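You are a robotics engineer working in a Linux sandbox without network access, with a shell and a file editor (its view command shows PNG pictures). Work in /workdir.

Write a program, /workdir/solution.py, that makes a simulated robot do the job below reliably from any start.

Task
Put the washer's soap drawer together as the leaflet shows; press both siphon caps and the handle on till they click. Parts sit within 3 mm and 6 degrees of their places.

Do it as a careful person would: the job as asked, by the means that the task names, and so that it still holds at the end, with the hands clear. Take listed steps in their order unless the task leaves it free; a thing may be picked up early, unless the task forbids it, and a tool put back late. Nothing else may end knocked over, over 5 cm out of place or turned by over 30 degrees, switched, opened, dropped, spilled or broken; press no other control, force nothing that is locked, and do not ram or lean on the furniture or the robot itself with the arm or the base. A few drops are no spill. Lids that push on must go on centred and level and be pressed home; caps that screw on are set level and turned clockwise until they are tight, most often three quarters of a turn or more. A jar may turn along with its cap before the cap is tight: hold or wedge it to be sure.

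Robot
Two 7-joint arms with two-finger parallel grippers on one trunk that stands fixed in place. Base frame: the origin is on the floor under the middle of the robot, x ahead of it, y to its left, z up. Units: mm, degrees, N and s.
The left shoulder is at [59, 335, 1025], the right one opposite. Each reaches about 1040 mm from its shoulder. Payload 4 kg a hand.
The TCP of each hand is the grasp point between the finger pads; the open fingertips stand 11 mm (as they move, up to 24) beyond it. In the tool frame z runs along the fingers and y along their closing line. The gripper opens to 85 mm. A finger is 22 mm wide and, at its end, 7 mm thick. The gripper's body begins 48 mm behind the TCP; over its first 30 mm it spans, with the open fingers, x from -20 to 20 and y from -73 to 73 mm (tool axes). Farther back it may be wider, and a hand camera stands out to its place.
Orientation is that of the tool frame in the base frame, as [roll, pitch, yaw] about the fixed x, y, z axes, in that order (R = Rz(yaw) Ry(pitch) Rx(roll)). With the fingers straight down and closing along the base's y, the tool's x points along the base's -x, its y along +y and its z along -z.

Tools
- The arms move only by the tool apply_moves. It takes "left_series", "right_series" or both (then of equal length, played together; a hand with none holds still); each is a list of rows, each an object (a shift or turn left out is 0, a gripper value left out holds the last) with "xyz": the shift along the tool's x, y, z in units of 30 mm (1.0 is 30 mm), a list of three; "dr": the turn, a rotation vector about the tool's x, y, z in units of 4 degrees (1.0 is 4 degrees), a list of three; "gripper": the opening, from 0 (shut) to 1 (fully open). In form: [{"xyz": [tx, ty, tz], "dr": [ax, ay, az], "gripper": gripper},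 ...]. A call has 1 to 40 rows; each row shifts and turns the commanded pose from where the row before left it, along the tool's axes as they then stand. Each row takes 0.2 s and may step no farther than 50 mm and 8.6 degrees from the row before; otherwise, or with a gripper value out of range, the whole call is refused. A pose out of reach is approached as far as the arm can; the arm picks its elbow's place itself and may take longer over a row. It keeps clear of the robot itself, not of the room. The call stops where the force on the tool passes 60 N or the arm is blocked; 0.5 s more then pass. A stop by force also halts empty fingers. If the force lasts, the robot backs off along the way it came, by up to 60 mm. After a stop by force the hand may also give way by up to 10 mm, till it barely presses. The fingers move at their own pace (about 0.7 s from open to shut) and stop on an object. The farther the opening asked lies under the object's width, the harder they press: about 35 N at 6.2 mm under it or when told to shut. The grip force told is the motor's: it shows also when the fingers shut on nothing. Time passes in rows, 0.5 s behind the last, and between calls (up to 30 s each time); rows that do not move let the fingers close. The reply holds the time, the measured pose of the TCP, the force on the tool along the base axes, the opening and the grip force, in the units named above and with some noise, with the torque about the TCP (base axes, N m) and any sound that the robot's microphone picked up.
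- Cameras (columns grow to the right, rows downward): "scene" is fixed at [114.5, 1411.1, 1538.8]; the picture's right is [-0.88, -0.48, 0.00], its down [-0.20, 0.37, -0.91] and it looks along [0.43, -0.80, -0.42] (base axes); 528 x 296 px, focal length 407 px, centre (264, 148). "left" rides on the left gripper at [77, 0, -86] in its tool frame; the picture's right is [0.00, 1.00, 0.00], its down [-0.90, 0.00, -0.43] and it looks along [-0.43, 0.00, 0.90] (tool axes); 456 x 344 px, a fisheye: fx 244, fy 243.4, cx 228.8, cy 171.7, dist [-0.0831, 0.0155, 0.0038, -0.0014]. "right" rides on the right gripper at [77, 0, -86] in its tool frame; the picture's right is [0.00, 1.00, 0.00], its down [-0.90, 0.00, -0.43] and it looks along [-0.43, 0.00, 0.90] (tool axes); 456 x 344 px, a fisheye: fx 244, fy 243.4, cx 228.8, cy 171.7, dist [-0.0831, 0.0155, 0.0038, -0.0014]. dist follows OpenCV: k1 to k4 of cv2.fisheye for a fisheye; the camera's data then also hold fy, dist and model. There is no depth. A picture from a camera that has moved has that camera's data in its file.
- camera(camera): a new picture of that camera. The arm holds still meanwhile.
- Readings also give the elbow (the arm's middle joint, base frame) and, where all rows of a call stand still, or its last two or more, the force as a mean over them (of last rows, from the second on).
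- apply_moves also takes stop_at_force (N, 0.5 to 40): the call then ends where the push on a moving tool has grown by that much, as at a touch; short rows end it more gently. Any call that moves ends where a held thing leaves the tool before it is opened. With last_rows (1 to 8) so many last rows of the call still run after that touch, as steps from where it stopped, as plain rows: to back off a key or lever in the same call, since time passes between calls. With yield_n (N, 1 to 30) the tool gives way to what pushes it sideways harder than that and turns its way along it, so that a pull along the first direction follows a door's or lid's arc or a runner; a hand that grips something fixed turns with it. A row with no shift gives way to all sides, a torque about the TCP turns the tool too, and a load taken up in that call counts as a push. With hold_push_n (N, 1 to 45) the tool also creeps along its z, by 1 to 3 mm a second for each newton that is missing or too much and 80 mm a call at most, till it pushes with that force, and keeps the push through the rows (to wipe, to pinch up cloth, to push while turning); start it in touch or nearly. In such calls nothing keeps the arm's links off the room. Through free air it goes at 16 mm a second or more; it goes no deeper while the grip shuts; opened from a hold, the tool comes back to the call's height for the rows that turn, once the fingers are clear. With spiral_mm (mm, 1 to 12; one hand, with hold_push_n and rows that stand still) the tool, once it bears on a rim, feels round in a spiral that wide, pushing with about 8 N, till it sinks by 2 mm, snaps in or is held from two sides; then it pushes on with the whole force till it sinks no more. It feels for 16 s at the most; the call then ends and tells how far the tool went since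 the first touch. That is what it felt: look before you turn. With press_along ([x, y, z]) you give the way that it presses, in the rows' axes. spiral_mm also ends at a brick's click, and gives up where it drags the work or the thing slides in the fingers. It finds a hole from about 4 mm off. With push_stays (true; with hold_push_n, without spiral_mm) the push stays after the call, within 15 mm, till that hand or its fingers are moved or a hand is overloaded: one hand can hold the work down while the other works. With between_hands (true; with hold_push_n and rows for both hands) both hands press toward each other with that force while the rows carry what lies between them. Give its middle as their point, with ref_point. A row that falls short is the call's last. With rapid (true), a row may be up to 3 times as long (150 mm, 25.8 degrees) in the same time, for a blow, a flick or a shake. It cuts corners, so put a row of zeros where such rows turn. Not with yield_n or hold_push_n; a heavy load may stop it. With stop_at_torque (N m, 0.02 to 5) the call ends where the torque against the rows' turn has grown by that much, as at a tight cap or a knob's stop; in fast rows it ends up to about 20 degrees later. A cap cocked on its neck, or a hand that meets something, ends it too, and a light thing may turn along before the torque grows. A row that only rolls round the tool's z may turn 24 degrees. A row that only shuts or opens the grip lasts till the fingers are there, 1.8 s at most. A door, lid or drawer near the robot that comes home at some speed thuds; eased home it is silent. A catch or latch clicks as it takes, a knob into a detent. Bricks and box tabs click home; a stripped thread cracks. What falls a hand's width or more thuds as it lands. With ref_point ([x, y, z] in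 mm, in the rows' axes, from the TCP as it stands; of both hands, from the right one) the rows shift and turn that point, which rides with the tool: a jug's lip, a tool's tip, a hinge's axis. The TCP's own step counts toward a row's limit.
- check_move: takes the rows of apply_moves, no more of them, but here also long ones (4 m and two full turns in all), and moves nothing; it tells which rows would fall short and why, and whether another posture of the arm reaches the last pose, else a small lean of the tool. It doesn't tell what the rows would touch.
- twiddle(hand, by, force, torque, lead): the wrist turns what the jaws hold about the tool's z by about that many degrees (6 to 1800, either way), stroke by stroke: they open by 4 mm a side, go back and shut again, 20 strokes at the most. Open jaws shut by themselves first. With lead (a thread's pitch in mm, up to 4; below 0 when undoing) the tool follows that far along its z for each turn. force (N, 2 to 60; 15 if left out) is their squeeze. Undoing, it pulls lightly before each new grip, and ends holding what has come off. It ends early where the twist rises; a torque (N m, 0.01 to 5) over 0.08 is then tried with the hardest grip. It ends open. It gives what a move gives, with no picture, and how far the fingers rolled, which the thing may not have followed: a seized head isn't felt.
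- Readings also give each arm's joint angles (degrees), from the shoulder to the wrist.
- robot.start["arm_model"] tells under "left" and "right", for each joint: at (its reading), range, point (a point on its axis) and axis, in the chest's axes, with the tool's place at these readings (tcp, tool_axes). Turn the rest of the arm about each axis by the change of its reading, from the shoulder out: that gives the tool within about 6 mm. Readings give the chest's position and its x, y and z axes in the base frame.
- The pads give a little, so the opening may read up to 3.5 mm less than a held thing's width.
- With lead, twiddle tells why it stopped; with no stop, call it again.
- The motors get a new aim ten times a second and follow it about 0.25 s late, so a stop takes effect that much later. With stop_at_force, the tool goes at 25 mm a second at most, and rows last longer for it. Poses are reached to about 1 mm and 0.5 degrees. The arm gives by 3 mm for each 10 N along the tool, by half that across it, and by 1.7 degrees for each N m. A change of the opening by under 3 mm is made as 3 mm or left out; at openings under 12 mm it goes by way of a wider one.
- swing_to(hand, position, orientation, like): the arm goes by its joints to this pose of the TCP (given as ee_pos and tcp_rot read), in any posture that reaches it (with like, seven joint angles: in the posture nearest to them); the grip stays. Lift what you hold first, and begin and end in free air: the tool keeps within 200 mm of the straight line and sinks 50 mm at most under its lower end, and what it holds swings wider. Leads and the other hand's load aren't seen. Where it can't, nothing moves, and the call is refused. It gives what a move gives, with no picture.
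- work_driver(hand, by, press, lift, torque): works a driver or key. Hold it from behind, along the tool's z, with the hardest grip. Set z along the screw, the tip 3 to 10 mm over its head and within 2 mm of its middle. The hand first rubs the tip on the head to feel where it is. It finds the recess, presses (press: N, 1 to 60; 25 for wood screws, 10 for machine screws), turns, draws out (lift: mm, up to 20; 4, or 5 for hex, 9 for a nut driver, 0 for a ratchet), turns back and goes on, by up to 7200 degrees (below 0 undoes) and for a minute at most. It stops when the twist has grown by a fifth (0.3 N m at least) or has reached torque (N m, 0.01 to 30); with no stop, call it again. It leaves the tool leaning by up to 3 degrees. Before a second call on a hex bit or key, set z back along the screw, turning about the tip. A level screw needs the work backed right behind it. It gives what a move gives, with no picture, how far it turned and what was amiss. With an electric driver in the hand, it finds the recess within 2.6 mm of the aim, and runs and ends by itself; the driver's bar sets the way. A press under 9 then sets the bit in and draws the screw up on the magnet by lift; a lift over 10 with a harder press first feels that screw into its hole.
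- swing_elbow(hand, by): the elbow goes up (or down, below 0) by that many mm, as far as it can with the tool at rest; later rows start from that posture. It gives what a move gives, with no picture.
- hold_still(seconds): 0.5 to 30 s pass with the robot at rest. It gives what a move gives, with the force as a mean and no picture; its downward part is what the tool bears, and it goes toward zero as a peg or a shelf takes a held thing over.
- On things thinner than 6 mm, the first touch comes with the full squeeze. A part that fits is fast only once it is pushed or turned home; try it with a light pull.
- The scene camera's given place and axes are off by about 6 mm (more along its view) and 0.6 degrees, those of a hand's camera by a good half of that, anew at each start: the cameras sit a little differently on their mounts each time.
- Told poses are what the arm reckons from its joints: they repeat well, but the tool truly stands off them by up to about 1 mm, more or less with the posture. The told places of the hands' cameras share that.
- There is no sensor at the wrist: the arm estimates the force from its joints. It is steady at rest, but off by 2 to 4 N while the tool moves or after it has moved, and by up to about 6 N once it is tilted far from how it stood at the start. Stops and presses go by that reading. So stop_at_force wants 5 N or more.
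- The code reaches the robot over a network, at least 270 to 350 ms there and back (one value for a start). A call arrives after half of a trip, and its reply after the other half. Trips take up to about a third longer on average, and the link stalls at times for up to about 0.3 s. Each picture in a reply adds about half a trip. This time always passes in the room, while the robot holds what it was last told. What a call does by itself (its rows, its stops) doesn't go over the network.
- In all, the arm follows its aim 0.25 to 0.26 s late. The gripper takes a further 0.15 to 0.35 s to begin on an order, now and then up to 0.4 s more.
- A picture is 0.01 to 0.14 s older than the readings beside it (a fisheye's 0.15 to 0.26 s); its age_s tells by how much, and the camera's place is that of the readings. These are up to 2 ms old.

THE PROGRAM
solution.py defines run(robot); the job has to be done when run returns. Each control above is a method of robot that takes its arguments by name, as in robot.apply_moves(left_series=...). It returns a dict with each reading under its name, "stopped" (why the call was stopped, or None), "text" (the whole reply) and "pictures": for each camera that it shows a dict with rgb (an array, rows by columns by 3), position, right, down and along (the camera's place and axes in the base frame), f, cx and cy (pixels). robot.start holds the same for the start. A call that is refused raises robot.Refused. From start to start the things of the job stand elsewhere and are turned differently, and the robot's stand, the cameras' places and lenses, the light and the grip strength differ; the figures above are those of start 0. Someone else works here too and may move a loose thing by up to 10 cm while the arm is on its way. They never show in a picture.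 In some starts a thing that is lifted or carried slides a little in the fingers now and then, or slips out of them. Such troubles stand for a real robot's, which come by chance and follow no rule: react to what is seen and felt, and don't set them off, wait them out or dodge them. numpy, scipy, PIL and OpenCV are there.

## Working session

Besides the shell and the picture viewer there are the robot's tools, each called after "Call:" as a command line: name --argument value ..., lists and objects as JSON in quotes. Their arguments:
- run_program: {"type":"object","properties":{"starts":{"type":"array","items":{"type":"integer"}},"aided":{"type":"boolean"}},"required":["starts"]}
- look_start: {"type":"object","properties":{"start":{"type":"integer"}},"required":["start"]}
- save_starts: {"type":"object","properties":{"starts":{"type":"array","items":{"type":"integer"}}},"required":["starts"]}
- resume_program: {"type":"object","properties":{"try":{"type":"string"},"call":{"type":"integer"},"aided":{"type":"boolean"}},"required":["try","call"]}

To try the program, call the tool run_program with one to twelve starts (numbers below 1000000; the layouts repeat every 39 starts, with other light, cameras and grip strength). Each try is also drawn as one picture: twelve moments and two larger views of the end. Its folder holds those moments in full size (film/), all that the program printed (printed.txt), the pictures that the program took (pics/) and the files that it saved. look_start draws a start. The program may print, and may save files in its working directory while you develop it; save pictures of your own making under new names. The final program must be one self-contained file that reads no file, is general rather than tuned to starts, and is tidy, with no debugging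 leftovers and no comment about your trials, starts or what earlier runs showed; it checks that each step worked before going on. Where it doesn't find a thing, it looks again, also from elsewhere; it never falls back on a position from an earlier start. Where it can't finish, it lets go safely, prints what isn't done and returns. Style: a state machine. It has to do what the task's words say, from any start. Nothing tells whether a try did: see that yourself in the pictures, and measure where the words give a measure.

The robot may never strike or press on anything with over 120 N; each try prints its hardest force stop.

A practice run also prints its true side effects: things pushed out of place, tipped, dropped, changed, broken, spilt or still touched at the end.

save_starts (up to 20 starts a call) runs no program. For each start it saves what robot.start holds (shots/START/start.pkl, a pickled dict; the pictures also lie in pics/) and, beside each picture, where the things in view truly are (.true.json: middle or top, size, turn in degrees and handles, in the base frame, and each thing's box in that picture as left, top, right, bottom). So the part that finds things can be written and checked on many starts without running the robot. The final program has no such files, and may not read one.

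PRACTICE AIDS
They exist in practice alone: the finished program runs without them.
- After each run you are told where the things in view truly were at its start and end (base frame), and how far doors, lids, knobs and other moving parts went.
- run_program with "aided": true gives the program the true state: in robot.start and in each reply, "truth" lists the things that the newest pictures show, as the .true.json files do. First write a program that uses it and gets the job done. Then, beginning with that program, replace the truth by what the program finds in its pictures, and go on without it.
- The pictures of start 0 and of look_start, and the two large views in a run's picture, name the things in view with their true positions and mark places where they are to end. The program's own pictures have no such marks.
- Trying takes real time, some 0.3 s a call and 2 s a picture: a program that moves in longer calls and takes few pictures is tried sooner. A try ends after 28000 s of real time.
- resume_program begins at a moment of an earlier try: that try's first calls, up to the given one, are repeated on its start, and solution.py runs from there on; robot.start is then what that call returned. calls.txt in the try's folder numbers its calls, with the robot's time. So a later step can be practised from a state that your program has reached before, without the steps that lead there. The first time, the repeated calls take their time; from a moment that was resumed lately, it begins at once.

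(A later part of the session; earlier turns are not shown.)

```bash
cd /workdir; wc -l src/*; cat src/10_head.py src/40_arm.py src/50_parts.py
```

```text
   97 src/10_head.py
  261 src/20_shapes.py
  288 src/30_vision.py
  188 src/40_arm.py
  314 src/50_parts.py
  420 src/60_bench.py
  161 src/70_plans.py
  281 src/80_job.py
 2010 total
"""Puts the washer's soap drawer together in the order of the leaflet.

Every part is found in the hand cameras' pictures by fitting its drawing to them, and is
measured again in the fingers, just over its place, before it is put in.  A state machine
(class Job) takes each part through find, take, aim, fit and check.  Units: mm, degrees, N.
"""
import copy
import heapq
import itertools
from collections import namedtuple
from functools import cached_property, lru_cache, partial

import cv2
import numpy as np
from scipy.linalg import block_diag
from scipy.spatial import cKDTree
from scipy.spatial.distance import cdist
from scipy.spatial.transform import Rotation


class Trouble(Exception):
    """A step did not work out; the state machine looks again."""


# ------------------------------------------------------------------ poses (4 x 4 matrices)

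X, Y, Z = np.eye(3)


def unit(vector):
    return vector / (np.linalg.norm(vector, axis=-1, keepdims=True) + 1e-12)


def pose(position=(0, 0, 0), axes=np.eye(3)):
    result = np.eye(4)
    result[:3, :3], result[:3, 3] = axes, position
    return result


def shift(x=0.0, y=0.0, z=0.0):
    return pose((x, y, z))


def turn(axis, degrees, about=np.zeros(3)):
    axes = Rotation.from_rotvec(unit(np.asarray(axis, float)) * degrees, degrees=True).as_matrix()
    return pose(about - axes @ about, axes)


def inverse(frame):
    return pose(-frame[:3, :3].T @ frame[:3, 3], frame[:3, :3].T)


def carry(frame, points):
    return np.asarray(points, float) @ frame[:3, :3].T + frame[:3, 3]


def nudge(steps):
    """Pose, or poses, of six numbers each: a shift and a rotation vector."""
    steps = np.asarray(steps, float)
    result = np.tile(np.eye(4), steps.shape[:-1] + (1, 1))
    result[..., :3, :3] = Rotation.from_rotvec(steps[..., 3:], degrees=True).as_matrix()
    result[..., :3, 3] = steps[..., :3]
    return result


def offset(origin, frame):
    """The six numbers that lead from one pose to another, in the axes of the first."""
    step = inverse(origin) @ frame
    return np.r_[step[:3, 3], Rotation.from_matrix(step[:3, :3]).as_rotvec(degrees=True)]


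def apart(one, other):
    """Distance and angle between two poses."""
    step = offset(one, other)
    return np.linalg.norm(step[:3]), np.linalg.norm(step[3:])


def angle(one, other):
    return np.degrees(np.arccos(np.clip(unit(one) @ unit(other), -1, 1)))


def frame_of(position, z_axis, y_hint):
    z_axis = unit(np.asarray(z_axis, float))
    x_axis = unit(np.cross(y_hint, z_axis))
    return pose(position, np.column_stack([x_axis, np.cross(z_axis, x_axis), z_axis]))


def above(tool, height):
    """A tool pose raised in the plane of its fingers, so that they slide off what they stand round."""
    return pose(unit(Z - tool[2, 1] * tool[:3, 1]) * height) @ tool


def heading(azimuth, elevation=0.0):
    a, e = np.radians([azimuth, elevation])
    return np.array([np.cos(a) * np.cos(e), np.sin(a) * np.cos(e), np.sin(e)])


# ------------------------------------------------------------------ the arms

UPPER_ARM, FOREARM, WRIST = 421.0, 314.0, 309.0
USUAL_POSTURE = [-40, 18, -13, 90, 0, 75, 60]
FOREARM_SHAPE = Shape(rods=[(0, 0, -45, FOREARM, 48)], spacing=15)


def blend(start, end, step=30.0, turn_step=7.5):
    """Poses in even steps along the straight way from one pose to another."""
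    way = offset(start, end)
    count = max(1, int(np.ceil(max(np.linalg.norm(way[:3]) / step, np.linalg.norm(way[3:]) / turn_step) - 1e-6)))
    return list(start @ nudge(np.arange(1, count + 1)[:, None] / count * way))


class Arm:
    """One arm: its reach, its moves, its camera and the part it holds."""

    def __init__(self, robot, name, readings):
        self.robot, self.name, self.readings = robot, name, readings
        self.side = 1 if name == "left" else -1
        self.shoulder = np.array([59.0, 335.0 * self.side, 1025.0])
        self.mount, self.white = np.zeros(6), np.full(3, 210, np.float32)
        self.aim, self.load, self.hold, self.way_back, self.clicks = self.tool, None, None, None, 0

    def reading(self, key):
        return np.asarray(self.readings[f"{self.name}_{key}"], float)

    @property
    def tool(self):
        return pose(self.reading("ee_pos"), Rotation.from_euler("xyz", self.reading("tcp_rot"), degrees=True).as_matrix())

    @property
    def opening(self):
        return float(np.clip(self.reading("opening"), 0, FULL_OPENING))

    @property
    def flipped(self):
        """Whether the shoulder or the wrist is bent the other way than usual."""
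        angles = self.reading("joint angles")
        return abs(angles[0]) > 105 or abs(angles[2]) > 120 or angles[5] < 0

    @property
    def hand(self):
        return Body(hand_shape(round(self.opening)), self.tool)

    @property
    def limbs(self):
        wrist = carry(self.tool, -WRIST * Z)
        return [self.hand, Body(FOREARM_SHAPE, frame_of(wrist, self.reading("elbow") - wrist, (1, 2, 3)))]

    def joints(self, tools):
        """Where the wrist and the elbow will be at these tool poses."""
        wrist = tools[..., :3, 3] - WRIST * tools[..., :3, 2]
        span = wrist - self.shoulder
        reach = np.linalg.norm(span, axis=-1, keepdims=True)
        along = np.minimum((UPPER_ARM ** 2 - FOREARM ** 2 + reach ** 2) / (2 * reach), UPPER_ARM)
        outward = unit(np.cross(Z, span)) * self.side
        up = unit(np.cross(span, outward)) * self.side
        return wrist, self.shoulder + unit(span) * along + (0.988 * up + 0.155 * outward) * np.sqrt(UPPER_ARM ** 2 - along ** 2)

    def bones(self, tool):
        """Points along the middle of the arm, from the back of the hand to the shoulder."""
        corners = [carry(tool, -130 * Z), *self.joints(tool), self.shoulder]
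        return np.vstack([np.linspace(start, end, 9) for start, end in zip(corners, corners[1:])])

    def posture(self, tools):
        """For tool poses: the wrist's distance from the shoulder, its bend, its hinge and its twist."""
        (wrist, elbow), forward = self.joints(tools), tools[..., :3, 2]
        forearm = unit(wrist - elbow)
        hinge = unit(np.cross(forward, forearm))
        bend = np.degrees(np.arccos(np.clip((forearm * forward).sum(-1), -1, 1)))
        twist = np.degrees(np.arctan2((hinge * tools[..., :3, 0]).sum(-1), (hinge * tools[..., :3, 1]).sum(-1)))
        return np.linalg.norm(wrist - self.shoulder, axis=-1), bend, hinge, twist

    def trespass(self, tools):
        """How far the wrist would be over on the other arm's side."""
        return np.maximum(-self.side * (tools[..., 1, 3] - WRIST * tools[..., 1, 2]), 0)

    def slack(self, tools):
        """Roughly how many degrees the tightest joint has to spare at these tool poses."""
        tools = np.asarray(tools)
        reach, bend, _, twist = self.posture(tools)
        return np.min([(724 - reach) / 2, (reach - 280) / 2, bend - 20, 111 - bend, 158 - np.abs(twist),
                       (270 - self.trespass(tools)) / 3], axis=0)

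    def sweep(self, corners):
        """Poses along straight lines through the corners; the wrist untwists the way it can."""
        poses, all_twists = [], self.posture(np.array(corners))[3]
        all_twists[0] += 360 * np.round((self.side * self.reading("joint angles")[6] - all_twists[0]) / 360)
        for start, end, twists in zip(corners, corners[1:], zip(all_twists, all_twists[1:])):
            stride = 30.0 if self.load else 42.0
            count = 1 + int(max(apart(start, end)[0] / stride, angle(start[:3, 2], end[:3, 2]) / 4,
                                abs(twists[1] - twists[0]) / 7))
            for share in np.arange(1, count + 1) / count:
                between = start + (end - start) * share
                hinge = self.posture(frame_of(between[:3, 3], between[:3, 2], (1, 2, 3)))[2]
                poses.append(frame_of(between[:3, 3], between[:3, 2], hinge)
                             @ turn(Z, twists[0] + (twists[1] - twists[0]) * share))
        return poses

    def call(self, rows, **options):
        return self.note(self.robot.apply_moves(**{f"{self.name}_series": rows}, **options))

    def swing(self, goal):
        self.note(self.robot.swing_to(
            hand=self.name, position=goal[:3, 3].tolist(),
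            orientation=Rotation.from_matrix(goal[:3, :3]).as_euler("xyz", degrees=True).tolist(),
            like=USUAL_POSTURE))
        self.aim = self.tool

    def raise_elbow(self):
        elbow, usual = self.reading("elbow"), self.joints(self.tool)[1]
        if np.linalg.norm(elbow - usual) > 75 and elbow[2] < usual[2] - 3:
            self.note(self.robot.swing_elbow(hand=self.name, by=float(usual[2] - elbow[2])))

    def can_follow(self, poses):
        rows = self.rows(poses[::-1 - len(poses) // 40][::-1], np.inf, np.inf)
        return "fall short" not in self.robot.check_move(**{f"{self.name}_series": rows})["text"]

    def note(self, reply):
        self.readings.update(reply)
        self.clicks += any("heard" in line and ("snap" in line or "click" in line) for line in reply["text"].splitlines())
        if self.load:
            self.load.pose = self.tool @ inverse(self.hold)
        return reply["stopped"]

    def rows(self, poses, step, turn_step):
        steps = [self.aim]
        for target in poses:
            steps += blend(steps[-1], target, step, turn_step)
        ways = [offset(before, after) for before, after in zip(steps, steps[1:])]
        return [{"xyz": (way[:3] / 30).tolist(), "dr": (way[3:] / 4).tolist()} for way in ways]

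    def follow(self, poses, step=45.0, turn_step=8.4, **options):
        """Runs through the poses; returns why it was stopped, or None."""
        rows, stopped = self.rows(poses, step, turn_step) + [{}, {}], None
        while rows and not stopped:
            stopped, rows = self.call(rows[:40], **options), rows[40:]
        self.aim = self.tool if stopped else poses[-1]
        if self.load and not self.holding():
            raise Trouble(f"the {self.load.name} left the fingers")
        return stopped

    def move(self, poses, step=45.0, within=2.5):
        """A move through free air, which has to arrive; what is left over is taken out once."""
        stopped = self.follow(poses, step)
        distance, degrees = apart(self.tool, poses[-1])
        if not stopped and within < max(distance, 2 * degrees) < 15:
            self.aim = self.tool
            stopped = self.follow(poses[-1:])
            distance, degrees = apart(self.tool, poses[-1])
        if stopped or distance > 4 or degrees > 2:
            self.aim = self.tool
            raise Trouble(f"the {self.name} hand did not get to its place ({stopped or 'out of reach'})")

    def trim(self, target):
        self.move([target], within=0.9)

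    def feel_round(self, way):
        """Feels in a small spiral for the hole, pushing lightly along a way."""
        self.call([{}] * 3, hold_push_n=10, spiral_mm=4, press_along=(way @ self.tool[:3, :3]).tolist())
        self.aim = self.tool

    def push(self, way, force, depth=45.0):
        """Pushes harder step by step, giving way to the side, till something clicks; then it eases off."""
        rest, clicks, start = self.reading("force"), self.clicks, self.tool
        for _ in range(20):
            felt = self.reading("force") - rest
            if self.clicks > clicks or -felt @ way > force or (self.tool - start)[:3, 3] @ way > depth:
                break
            if self.follow([pose(3 * way + 0.3 * (felt - way * (felt @ way))) @ self.aim]):
                break
        self.follow([self.tool], step=8)
        return self.clicks > clicks

    def set_fingers(self, opening):
        self.call([{"gripper": min(opening / FULL_OPENING, 1.0)}, {}, {}])

    def open_round(self, width, gap):
        self.set_fingers(max(width + 2 * gap, 13))

    def grasp(self, part, width):
        self.set_fingers(0)
        if not self.holding() or not -4.5 < self.opening - width < 2.5:
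            raise Trouble(f"the fingers did not get hold of the {part.name}")

    def holding(self):
        return self.opening > 0.8 and self.reading("grasp_force") > 8
# ------------------------------------------------------------------ the parts

Grip = namedtuple("Grip", "hold width cost")
LEANS = (0, -10, 10, -20, 20, -30, 30)
STEEP_LEANS = (0, -15, 15, -30, 30, -38, 38, -45, 45, -52, 52)
HALF_TURN = turn(Z, 180)


def pinches(point, closing, approach, width, depth, leans=(0,), cost=0.0):
    """Grips on a point of a part, leant about the closing line, with the camera on either side.
    The lowest corner of the fingertips goes 'depth' beyond the point."""
    for lean, side in itertools.product(leans, (1, -1)):
        forward = carry(turn(closing, lean), approach)
        beyond = (depth - 11 * abs(np.sin(np.radians(lean)))) / np.cos(np.radians(lean))
        tcp = np.asarray(point, float) - (fingertip(width) - beyond) * forward
        yield Grip(frame_of(tcp, forward, side * closing), width, cost + 0.15 * abs(lean))


def plate_grips(thickness, rims, spans):
    """Grips on a plate in the xz plane: on its faces at points of its rim (x, z, the way in),
    and from edge to edge (x, z, closing line, width)."""
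    grips = [grip for x, z, inward in rims for grip in pinches((x, 0, z), Y, inward, thickness, 7, STEEP_LEANS[:5])]
    return grips + [grip for (x, z, closing, width), side, depth in itertools.product(spans, (-1, 1), (thickness / 2 - 0.5, 7))
                    for grip in pinches((x, 0, z), closing, side * Y, width, depth, (0, -8, 8), 12 - depth)]


def corner_first(half, side, top, lean):
    """The way into a gap that is a millimetre wider than the part: one corner dips in and is
    laid against its wall, and the other then swings down past the opposite wall."""
    leant = turn(Y, side * lean, about=side * half * X)
    touch = side * (1.0 - 4.5 * np.tan(np.radians(lean)))
    return [shift(-side * 2.5, 0, top + 7) @ leant, shift(-side * 2.5, 0, top - 4.5) @ leant,
            shift(touch, 0, top - 4.5) @ leant, shift(side, 0, top - 4.5), shift(0, 0, top - 8)]


class Part(Body):
    """A part of the kit: how it can lie, how it is held, and how it goes to its place.
    Its goal is given in the frame of its base; it goes there against its own z."""

    rests = (turn(X, 90), turn(X, -90))
    twins = (np.eye(4),)
    clicks = passes = False

    def __init__(self, name, shape, colour, base, goal, rack=None):
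        super().__init__(shape, None, colour)
        self.name, self.base, self.goal, self.rack = name, base, goal, rack
        self.fitted = self.clicked = False

    @property
    def down(self):
        """The way down, in the part's own axes."""
        return -self.pose[2, :3]

    @property
    def place(self):
        return self.base.pose @ self.goal

    def level(self):
        """Takes out a tilt of a few degrees, since a part that nearly lies flat does lie flat."""
        down = unit(np.where(np.abs(self.down) < 0.09, 0, self.down))
        self.pose = self.pose @ turn(np.cross(down, self.down), angle(down, self.down), self.shape.middle)

    def marks(self, up_to=np.inf):
        """Some points on it, up to a height over its foot, that a picture of it should show."""
        points = self.shape.creases[0]
        points = points[points[:, 2] <= up_to]
        return carry(self.pose, points[::1 + len(points) // 30])

    def sides(self):
        """For each picture that is taken before it is gripped, the sides to take it from."""
        return [[heading(azimuth, 80) for azimuth in range(0, 360, 90)], [heading(azimuth, 45) for azimuth in range(0, 360, 30)]]

    def sides_for_aiming(self):
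        return [self.place[:3, 1] * side + 0.7 * Z for side in (-1, 1)]

    def grips(self):
        """Grips with which it can go to its place."""
        raise NotImplementedError

    def loose_grips(self):
        """Grips with which it can be put down elsewhere or passed to the other hand."""
        raise NotImplementedError

    def set_downs(self):
        """Ways to put it down from which it is easier to take, each with what it costs."""
        return [(rest, 0.0) for rest in self.rests]

    def prods(self):
        """Poses of the shut fingers just behind it, from which they can push it home."""
        return []

    def topples(self):
        """Whether it will lie down by itself when it is let go as it stands."""
        return False

    def entry_path(self):
        """The poses, counted from its goal, through which it is led in."""
        raise NotImplementedError

    def stations(self):
        """The shifts and turns, in the base frame, from its place to where it is held on the way in."""
        return self.place @ np.array([np.eye(4), shift(z=6) @ self.entry_path()[0]]) @ inverse(self.place)

    def in_place(self):
        distance, degrees = self.miss()
        return distance < 2.4 and degrees < 4.8

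    def engaged(self):
        """Whether it sits on its post or in its holes, pressed home or not."""
        x, y, z = carry(inverse(self.place), self.middle) - self.shape.middle
        return self.clicks and np.hypot(x, y) < 3.5 and z < PEG_LENGTH and self.miss()[1] < 9

    def miss(self):
        """How far it is from its place, in mm and in degrees."""
        centre = pose(self.shape.middle)
        return min((apart(self.place @ centre, self.pose @ twin @ centre) for twin in self.twins), key=sum)


class Cap(Part):
    """A siphon cap; its z runs from the open end to the closed one, and it lies on its +y side."""

    rests = (turn(X, -90), np.eye(4))
    twins = tuple(turn(Z, yaw) for yaw in range(0, 360, 30))
    clicks = True

    def sides(self):
        if abs(self.down[2]) > 0.8:
            return super().sides()
        return super().sides()[:1] + [[self.pose[:3, 2] * side + 0.8 * Z for side in (-1, 1)]]

    def sides_for_aiming(self):
        return [heading(azimuth, 42) for azimuth in (-90, -65, -40, 40, 65, 90)]

    def grips(self):
        return [grip for yaw in range(0, 180, 30)
                for grip in pinches((0, 0, 26), heading(yaw), -Z, 2 * CAP_RADIUS, 6, LEANS[:5])]

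    def loose_grips(self):
        if abs(self.down[2]) > 0.8:
            down = Z * np.sign(self.down[2])
            return [grip for yaw in range(0, 180, 30) for grip in
                    pinches(self.shape.middle - 4 * down, heading(yaw), down, 2 * CAP_RADIUS, 8, STEEP_LEANS)]
        grips = list(pinches(self.shape.middle, Z, Y, CAP_LENGTH, 8, LEANS, 12))
        for roll, height in itertools.product((0, -12, 12, -24, 24), (21, 27, 14, 32, 8, 37, 1)):
            down = carry(turn(Z, roll), Y)
            grips += pinches((0, 0, height), np.cross(Z, down), down, 2 * CAP_RADIUS, 8.5 - abs(roll) / 4,
                             STEEP_LEANS, 0.4 * abs(roll) + 0.4 * abs(height - 21))
        return grips

    def set_downs(self):
        return [(np.eye(4), 0.0), (turn(X, -90), 60.0)]

    def prods(self):
        return [grip for yaw in range(0, 180, 30) for grip in pinches((0, 0, CAP_LENGTH + 5), heading(yaw), -Z, 0, 0, LEANS[:5])]

    def entry_path(self):
        return [shift(z=POST_TOP - FLOOR + 5), shift(z=POST_TOP - FLOOR - 10)]

    def miss(self):
        return np.linalg.norm(carry(self.place, self.shape.middle) - self.middle), angle(self.place[:3, 2], self.pose[:3, 2])

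    def bore(self, view, others):
        """How plainly the picture shows the open end at z = 0 (above 0) or at the other end (below 0)."""
        for height, sign in ((0, 1), (CAP_LENGTH, -1)):
            middle, rim = (carry(self.pose, circle(1, 0.4) * radius + height * Z) for radius in (2.0, 7.8))
            facing = unit(view.eye - middle.mean(0)) @ self.pose[:3, 2] * -sign
            if facing > 0.4 and view.sees(np.vstack([middle, rim]), others).mean() > 0.85:
                inner, outer = (np.median(sample(view.rgb, view.project(ring)[None])[..., 2]) for ring in (middle, rim))
                return sign * np.clip((0.65 - inner / outer) / 0.2, -1, 1)
        return 0.0

    def orient(self, views, others):
        """Sets its frame by the open end; tells whether the pictures showed which end that is."""
        vote = sum(self.bore(view, others) for view in views)
        if vote < 0:
            self.pose = self.pose @ turn(X, 180, about=self.shape.middle)
        if abs(self.down[2]) < 0.8:
            self.pose = self.pose @ turn(Z, np.degrees(np.arctan2(-self.down[0], self.down[1])))
        return abs(vote) > 0.5


class Plate(Part):
    """A part that stands on its edge in a rack, and is held at the top by its faces."""

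    passes = True

    def sides(self):
        return [[self.pose[:3, 1] * side + 1.4 * Z for side in (-1, 1)]] if self.down[2] < -0.98 else super().sides()


class Divider(Plate):
    """A plate that is held by its tab and slides down between ribs."""

    twins = (np.eye(4), HALF_TURN)

    def grips(self):
        return list(pinches(self.shape.boxes[1].mean(1), Y, -Z, 4, 6.5, LEANS))

    def loose_grips(self):
        half = self.shape.high[0]
        return plate_grips(4, [(0, 61, -Z), (half - 7, 24, -X), (7 - half, 24, X), (0, 7, Z), (18, 7, Z), (-18, 7, Z)],
                           [(0, 24, X, 2 * half), (0, 12, X, 2 * half), (0, 34, X, 2 * half), (0, 34, Z, 68),
                            (25, 24, Z, 48), (-25, 24, Z, 48)])

    def entry_path(self):
        return corner_first(self.shape.high[0], np.sign(self.goal[0, 3]), RIM - FLOOR, 8.0)


class LongDivider(Divider):
    twins = (np.eye(4),)

    def loose_grips(self):
        return plate_grips(4, [(-15, 63, -Z), (-15, 7, Z), (70, 7, Z)], [(x, 26, Z, 52) for x in (30, 45, -60, 70)])

    def entry_path(self):
        return corner_first(self.shape.high[0], -1, RIM - FLOOR, 2.4)


class Cover(Part):
    rests = (np.eye(4),)

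    def sides_for_aiming(self):
        return [heading(azimuth, 28) for azimuth in range(0, 360, 30)]

    def grips(self):
        knob = self.shape.boxes[1].mean(1)
        return list(pinches(knob, Y, -Z, 12, 5, LEANS[:5])) + list(pinches(knob, X, -Z, 27, 5, LEANS[:5], 8))

    def loose_grips(self):
        return self.grips() + [grip for x, side, depth in itertools.product((0, 20, -20), (-1, 1), (2, 6))
                               for grip in pinches((x, 0, 7.5), Y, side * Z, 70, depth, STEEP_LEANS[:7], 15 - depth)]

    @property
    def passes(self):
        return self.down[2] > -0.7

    def entry_path(self):
        """Down past the tab of the divider, then up to it."""
        return [shift(-3, 0, 18), shift(-3, 0, 9.5), shift(z=8.5), shift(z=4)]


class Panel(Plate):
    def sides_for_aiming(self):
        return [-self.place[:3, 1] + 0.7 * Z]

    def grips(self):
        return [grip for x in (0, -20, 20) for grip in pinches((x, 0, 71), Y, -Z, 8, 9, LEANS[:5], abs(x))]

    def loose_grips(self):
        return plate_grips(8, [(0, 71, -Z), (0, 9, Z), (71, 40, -X), (-71, 40, X)], [(x, 40, Z, 80) for x in (-25, 25, -45, 45)])

    def entry_path(self):
        """One end is laid against the rail's face, and that end's hook goes over the rail first."""
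        leant = turn(Y, 4.0, about=45.5 * X)
        return [shift(2, 2.5, 62) @ leant, shift(2, 2.5, 51.2) @ leant, shift(2, -0.7, 51.2) @ leant,
                shift(2, -0.7, 46.5) @ leant, shift(-1.3, -0.7, 46.5) @ leant, shift(-1, -0.7, 46.5), shift(z=42)]


class Handle(Part):
    """Its z runs from the tips of the pegs to the back of the bar."""

    rests = (turn(X, 90), np.eye(4), turn(X, 180))
    twins = (np.eye(4), HALF_TURN)
    clicks = True

    def sides_for_aiming(self):
        return [heading(azimuth, 35) for azimuth in (40, 60, 120, 140)]

    def grips(self):
        return [grip for side in (-1, 1) for grip in pinches((0, 0, 28), Z, side * Y, 14, 1.0)]

    def loose_grips(self):
        grips, standing = [], abs(self.down[2]) > 0.75
        down = Z * np.sign(self.down[2]) if standing else Y * np.sign(self.down[1])
        for depth in (5, 1, -2.5):
            for x in (0, -14, 14, -54.5, 54.5):
                grips += pinches((x, 0, 28), Y if standing else Z, down, 16 if standing else 14, depth, LEANS[:5],
                                 0.3 * abs(x) + 2 * (5 - depth))
            for x in (-35, 35) if depth > 0 and not standing else ():
                grips += pinches((x, 0, 8.5), X, down, 14, depth + 1, LEANS[:3], 20 - 2 * depth)
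        return grips

    def set_downs(self):
        """Flat on its side; one that stands on its pegs is leant over until it will lie down."""
        if abs(self.down[2]) > 0.75:
            base = np.eye(4) if self.down[2] < 0 else turn(X, 180)
            return [(turn(X, lean) @ base, 0.0) for lean in ((-35, 35) if self.down[2] < 0 else (-50, 50))]
        return [(turn(X, -90) @ twin, 0.0) for twin in self.twins]

    def prods(self):
        return list(pinches((0, 0, 54), Z, Y * np.sign(self.down[1]), 0, 6))

    def topples(self):
        return 0.5 < abs(self.down[2]) < 0.9

    def entry_path(self):
        return [shift(z=PEG_LENGTH + 5), shift(z=PEG_LENGTH - 2.5)]


def kit(shell):
    """The parts in the order of the leaflet, with their goals and the racks in which they come."""
    racks = [shift(x, y) for x, y in PLATE_RACKS]
    panel = Panel("front panel", PANEL, "grey", shell, shift(0, 132.5, 0), shift(50, 304))
    return [Cap("siphon cap", CAP, "blue", shell, shift(x, y, FLOOR + 2)) for x, y in POSTS] + [
        LongDivider("long divider", LONG_DIVIDER, "grey", shell, shift(z=FLOOR) @ turn(Z, 90), shift(-100, -20) @ turn(Z, 90)),
        Divider("short divider", PLATE, "green", shell, shift(-ROW, NEAR_SLOTS[0], FLOOR), racks[1]),
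        Divider("short divider", PLATE, "green", shell, shift(-ROW, NEAR_SLOTS[1], FLOOR), racks[0]),
        Divider("sieve", SIEVE, "black", shell, shift(ROW, FAR_SLOTS[1], FLOOR), racks[2]),
        Divider("gel flap", PLATE, "orange", shell, shift(ROW, FAR_SLOTS[0], FLOOR), racks[3]),
        Cover("softener cover", COVER, "blue", shell, shift(-ROW, 69.5, RIM - 6) @ turn(Z, -90)),
        panel,
        Handle("handle", HANDLE, "grey", panel, shift(0, 4 - PEG_LENGTH, HOLE_HEIGHT) @ turn(X, -90), shift(60, 210, 3))]
```

```bash
cd /workdir; cat src/80_job.py | head -420
```

```text
# ------------------------------------------------------------------ the job

CLOSE_LOOK, MOST_SETBACKS, MOST_MOVES = 175.0, 10, 14


class Job:
    """The state machine: each state is a method that returns the next one."""

    def __init__(self, robot):
        self.bench = Bench(robot)
        self.part = self.plan = self.arm = None
        self.views, self.surveyed, self.moves, self.fumbles = [], False, 0, 0

    def run(self):
        state = self.find_board
        while state:
            try:
                state = state()
            except (Trouble, self.bench.robot.Refused) as trouble:
                print(f"{state.__name__}: {trouble}")
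                self.bench.unrest += 1
                state = self.recover if self.bench.unrest < MOST_SETBACKS + 5 else None
        missing = [part.name for part in self.bench.parts if not part.fitted]
        print("Not done: " + ", ".join(missing) if missing else "The drawer is put together.")

    @property
    def due(self):
        """The part that comes next in the leaflet."""
        return next((part for part in self.bench.parts if not part.fitted), None)

    @property
    def worn_out(self):
        return self.bench.unrest >= MOST_SETBACKS or self.moves > MOST_MOVES

    # ---- finding the kit

    def find_board(self):
        bench = self.bench
        for arm in bench.arms if bench.unrest else ():
            arm.move([shift(0, 30 * arm.side, 20) @ arm.aim @ turn(Z, 15)])
        self.views += [bench.look(arm) for arm in bench.arms]
        board = find_board(self.views)
        if board is None:
            raise Trouble("the board is not in sight")
        bench.lay_out(board)
        bench.shell.pose, bench.leaflet.pose = board @ SHELL_STANDS, board @ shift(y=-40) @ LEAFLET_STANDS
        return self.survey

    def survey(self):
        bench, views = self.bench, self.bench.tour()
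        bench.find_kit(self.views + views)
        self.views, self.surveyed = views, True
        for part in bench.parts:
            part.pose = None if part.rack is None else bench.board.pose @ part.rack
        return self.take_stock

    def search(self):
        self.views = self.bench.tour()
        return self.take_stock

    def take_stock(self):
        """Finds the loose parts; the big ones, and those whose place is known, go first."""
        loose = [part for part in self.bench.parts if not part.fitted]
        for part in sorted(loose, key=lambda part: (isinstance(part, Handle) or part.pose is None, -len(part.shape.hull))):
            Search(self.bench, part, self.views).spot()
        if self.due.pose is None:
            raise Trouble(f"the {self.due.name} is nowhere to be seen")
        return self.choose_part

    # ---- taking a part

    def choose_part(self):
        """The part that is due, or one that lies in its way."""
        if self.worn_out or self.due is None:
            return self.finish
        if self.due.pose is None:
            return self.search
        self.part = self.bench.blocker(self.due) or self.due
        self.moves += 1
        return self.find

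    def find(self):
        bench, part = self.bench, self.part
        self.views = [bench.look_at(part.marks(), wishes, CLOSE_LOOK, subject=part) for wishes in part.sides()]
        return self.size_up if Search(bench, part, self.views).confirm() else self.look_round

    def look_round(self):
        """Looks from three more sides round the spot where the part should have been."""
        bench, part, spot = self.bench, self.part, self.part.middle
        points = spot + np.array(list(itertools.product((-35, 0, 35), (-35, 0, 35), (0,))))
        self.views += [bench.look_at(points, [heading(azimuth, 60)], 205, subject=part) for azimuth in (180, 70, -70)]
        found = Search(bench, part, self.views).spot()
        return self.size_up if found and np.linalg.norm(part.middle - spot) < 50 else self.choose_part

    def size_up(self):
        bench, part = self.bench, self.part
        if part is not self.due and part is not bench.blocker(self.due):
            return self.choose_part
        if isinstance(part, Cap) and not part.orient(self.views, bench.things(part)):
            ends = [part.pose[:3, 2] * side + 0.8 * Z for side in (-1, 1)]
            self.views += [bench.look_at(part.marks(), [end], CLOSE_LOOK, subject=part) for end in ends if end[2] > 0]
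            if not part.orient(self.views, bench.things(part)) and part.down[2] < -0.8:
                raise Trouble("it is not plain which end of the cap is open")
        if part.engaged() and not (part.clicked and part.in_place()):
            return self.press_home
        return self.done if part.in_place() else self.choose_grip

    def choose_grip(self):
        planner = Planner(self.bench, self.part)
        self.plan = planner.best() if self.part is self.due else next(planner.shifts(), None)
        if self.plan is None:
            raise Trouble(f"there is no way to take the {self.part.name}")
        self.fumbles = 0
        return self.reach

    def reach(self):
        """Brings the open fingers over the part and makes sure that it is still there."""
        bench, part, arm, grip = self.bench, self.part, self.plan.arm, self.plan.grip
        arm.open_round(grip.width, self.plan.gap)
        bench.travel(arm, above(part.pose @ grip.hold, APPROACH))
        view, before = bench.look(arm), part.pose
        if not Search(bench, part, [view]).bears_out():
            raise Trouble(f"the {part.name} is not where it was")
        Search(bench, part, self.views + [view]).refine(before)
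        return self.take

    def take(self):
        bench, part, arm, grip = self.bench, self.part, self.plan.arm, self.plan.grip
        grasp = part.pose @ grip.hold
        arm.trim(above(grasp, APPROACH - 15))
        self.close_on(grasp, above(grasp, APPROACH))
        others = bench.obstacles(part)
        height = next((height for height in (25, 45, 70) if bench.room(arm, above(grasp, height), others) > 4), 90)
        if arm.follow([above(grasp, height)], step=5, stop_at_force=20):
            raise Trouble(f"the {part.name} does not come free")
        return self.carry_on

    def close_on(self, grasp, way_back):
        part, plan, arm = self.part, self.plan, self.plan.arm
        arm.way_back = way_back
        if arm.follow([grasp], step=5, stop_at_force=10):
            raise Trouble(f"the fingers met something on the way to the {part.name}")
        arm.grasp(part, plan.grip.width)
        twin = inverse(part.place) @ plan.place if plan.final else np.eye(4)
        arm.load, arm.hold, arm.way_back, self.arm = part, twin @ plan.grip.hold, None, arm

    def carry_on(self):
        return self.aim if self.plan.final else self.pass_on if self.plan.onward else self.set_down

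    def set_down(self):
        bench, arm = self.bench, self.arm
        down = self.plan.place @ arm.hold
        bench.travel(arm, shift(z=25) @ down)
        arm.trim(shift(z=12) @ down)
        arm.follow([shift(z=-0.5) @ down], step=2, stop_at_force=7)
        bench.let_go(arm, FINGER_GAP, above(arm.aim, APPROACH))
        return self.choose_part

    def pass_on(self):
        """Holds the part out to the other hand, which takes it as it is needed."""
        bench, part, giver, onward = self.bench, self.part, self.arm, self.plan.onward
        taker, hold, plan = onward.arm, onward.grip.hold, self.plan
        bench.travel(giver, plan.place @ giver.hold)
        taker.open_round(onward.grip.width, onward.gap)
        bench.travel(taker, part.pose @ hold @ shift(z=-STAND_OFF))
        bench.gauge_load(giver, [bench.look(arm) for arm in bench.arms])
        way_back = part.pose @ hold @ shift(z=-STAND_OFF)
        taker.trim(part.pose @ hold @ shift(z=-30))
        self.plan = onward
        try:
            self.close_on(part.pose @ hold, way_back)
        except Trouble:
            self.plan = plan
            raise
        bench.let_go(giver, FINGER_GAP, giver.aim @ shift(z=-STAND_OFF))
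        return self.aim

    # ---- putting it in

    def aim(self):
        """Holds the part just before its place and measures how it sits in the fingers."""
        bench, part, arm = self.bench, self.part, self.arm
        bench.travel(arm, part.place @ shift(z=6) @ part.entry_path()[0] @ arm.hold)
        marks = np.vstack([part.marks(25), carry(part.place @ part.entry_path()[-1] @ inverse(part.pose), part.marks(8))])
        bench.gauge_load(arm, [bench.look_at(marks, part.sides_for_aiming(), CLOSE_LOOK, subject=part), bench.look(arm)])
        return self.fit

    def height(self):
        """How far the held part still has to go."""
        return offset(self.part.place, self.part.pose)[2]

    def fit(self):
        part, arm, steps = self.part, self.arm, self.part.entry_path()
        path, clicks = [part.place @ step @ arm.hold for step in steps], arm.clicks
        arm.trim(path[0])
        stopped = arm.follow(path[1:], step=1.5, turn_step=1.5, stop_at_force=12)
        if not stopped and self.height() < steps[-1][2, 3] + 2.5:
            arm.follow([part.place @ shift(z=-0.5) @ arm.hold], step=3, stop_at_force=14)
        if part.clicks and self.height() > steps[-1][2, 3] + 1:
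            arm.feel_round(-part.place[:3, 2])
        part.clicked = part.clicks and arm.clicks > clicks
        if self.height() > (steps[-1][2, 3] + 1 if part.clicks else 2.8):
            arm.follow([pose(part.place[:3, 2] * (steps[0][2, 3] - self.height())) @ arm.tool], step=4)
            raise Trouble(f"the {part.name} does not go in")
        return self.press if part.clicks and not part.clicked else self.release

    def press(self):
        self.part.clicked = self.arm.push(-self.part.place[:3, 2], 50, self.height() + 2.5)
        return self.release

    def release(self):
        part, arm = self.part, self.arm
        room = finger_room(self.bench, part, part.place, self.plan.grip._replace(hold=arm.hold), 0)
        self.bench.let_go(arm, np.clip(room - 1, 1.7, FINGER_GAP), pose(5 * part.place[:3, 2]) @ above(arm.aim, APPROACH))
        return self.check

    def press_home(self):
        """Pushes a part that has not clicked with the shut fingers."""
        bench, part = self.bench, self.part
        plan = Planner(bench, part).prod()
        if plan is None:
            raise Trouble(f"there is no way to push the {part.name}")
        arm, ready = plan.arm, part.pose @ plan.grip.hold
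        arm.set_fingers(0)
        bench.travel(arm, above(ready, APPROACH))
        arm.way_back = above(ready, APPROACH)
        arm.move([ready], step=5, within=0.9)
        arm.push(-part.place[:3, 2], 52, 20)
        part.clicked = True
        arm.move([ready], step=5)
        bench.let_go(arm, 0, arm.way_back)
        return self.check

    def check(self):
        bench, part = self.bench, self.part
        views = [bench.look(arm) for arm in bench.arms]
        bench.follow_shell(views)
        part.pose = part.place
        if bench.gauge(part, views, play(2, 3)) < 0.5 or not part.in_place():
            raise Trouble(f"the {part.name} is not seen in its place")
        return self.done if part.clicks == part.clicked else self.press_home

    def done(self):
        self.part.fitted = True
        self.bench.unrest = self.moves = 0
        return self.choose_part

    # ---- setbacks and the end

    def recover(self):
        """Frees the hands; a part that is still held is tried again a few times before it is laid aside."""
        bench, self.arm = self.bench, None
        if not self.surveyed:
            return None if self.worn_out else self.find_board if bench.board.pose is None else self.survey
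        for arm in bench.arms:
            if arm.load and arm.holding():
                self.arm = arm
            else:
                if arm.load:
                    arm.load.pose = bench.ground(arm.load).settle(arm.load.shape, [arm.load.pose])[0]
                bench.let_go(arm, 2, arm.way_back)
        if self.arm is None:
            return self.choose_part
        self.fumbles += 1
        return self.lay_aside if self.worn_out or self.fumbles > 4 else self.carry_on

    def lay_aside(self):
        part, arm = self.part, self.arm
        places = [pose(spot - part.middle) @ part.pose for spot, _ in Planner(self.bench, part).free_spots()] + [part.pose]
        places = self.bench.ground(part).settle(part.shape, places)
        costs = ease(arm, places[:-1] @ arm.hold, steepest=100)
        self.plan = self.plan._replace(place=places[np.argmin(np.r_[costs, 1e6])], final=False, onward=None)
        return self.set_down

    def finish(self):
        for arm in self.bench.arms:
            self.bench.park(arm)


def run(robot):
    Job(robot).run()
```

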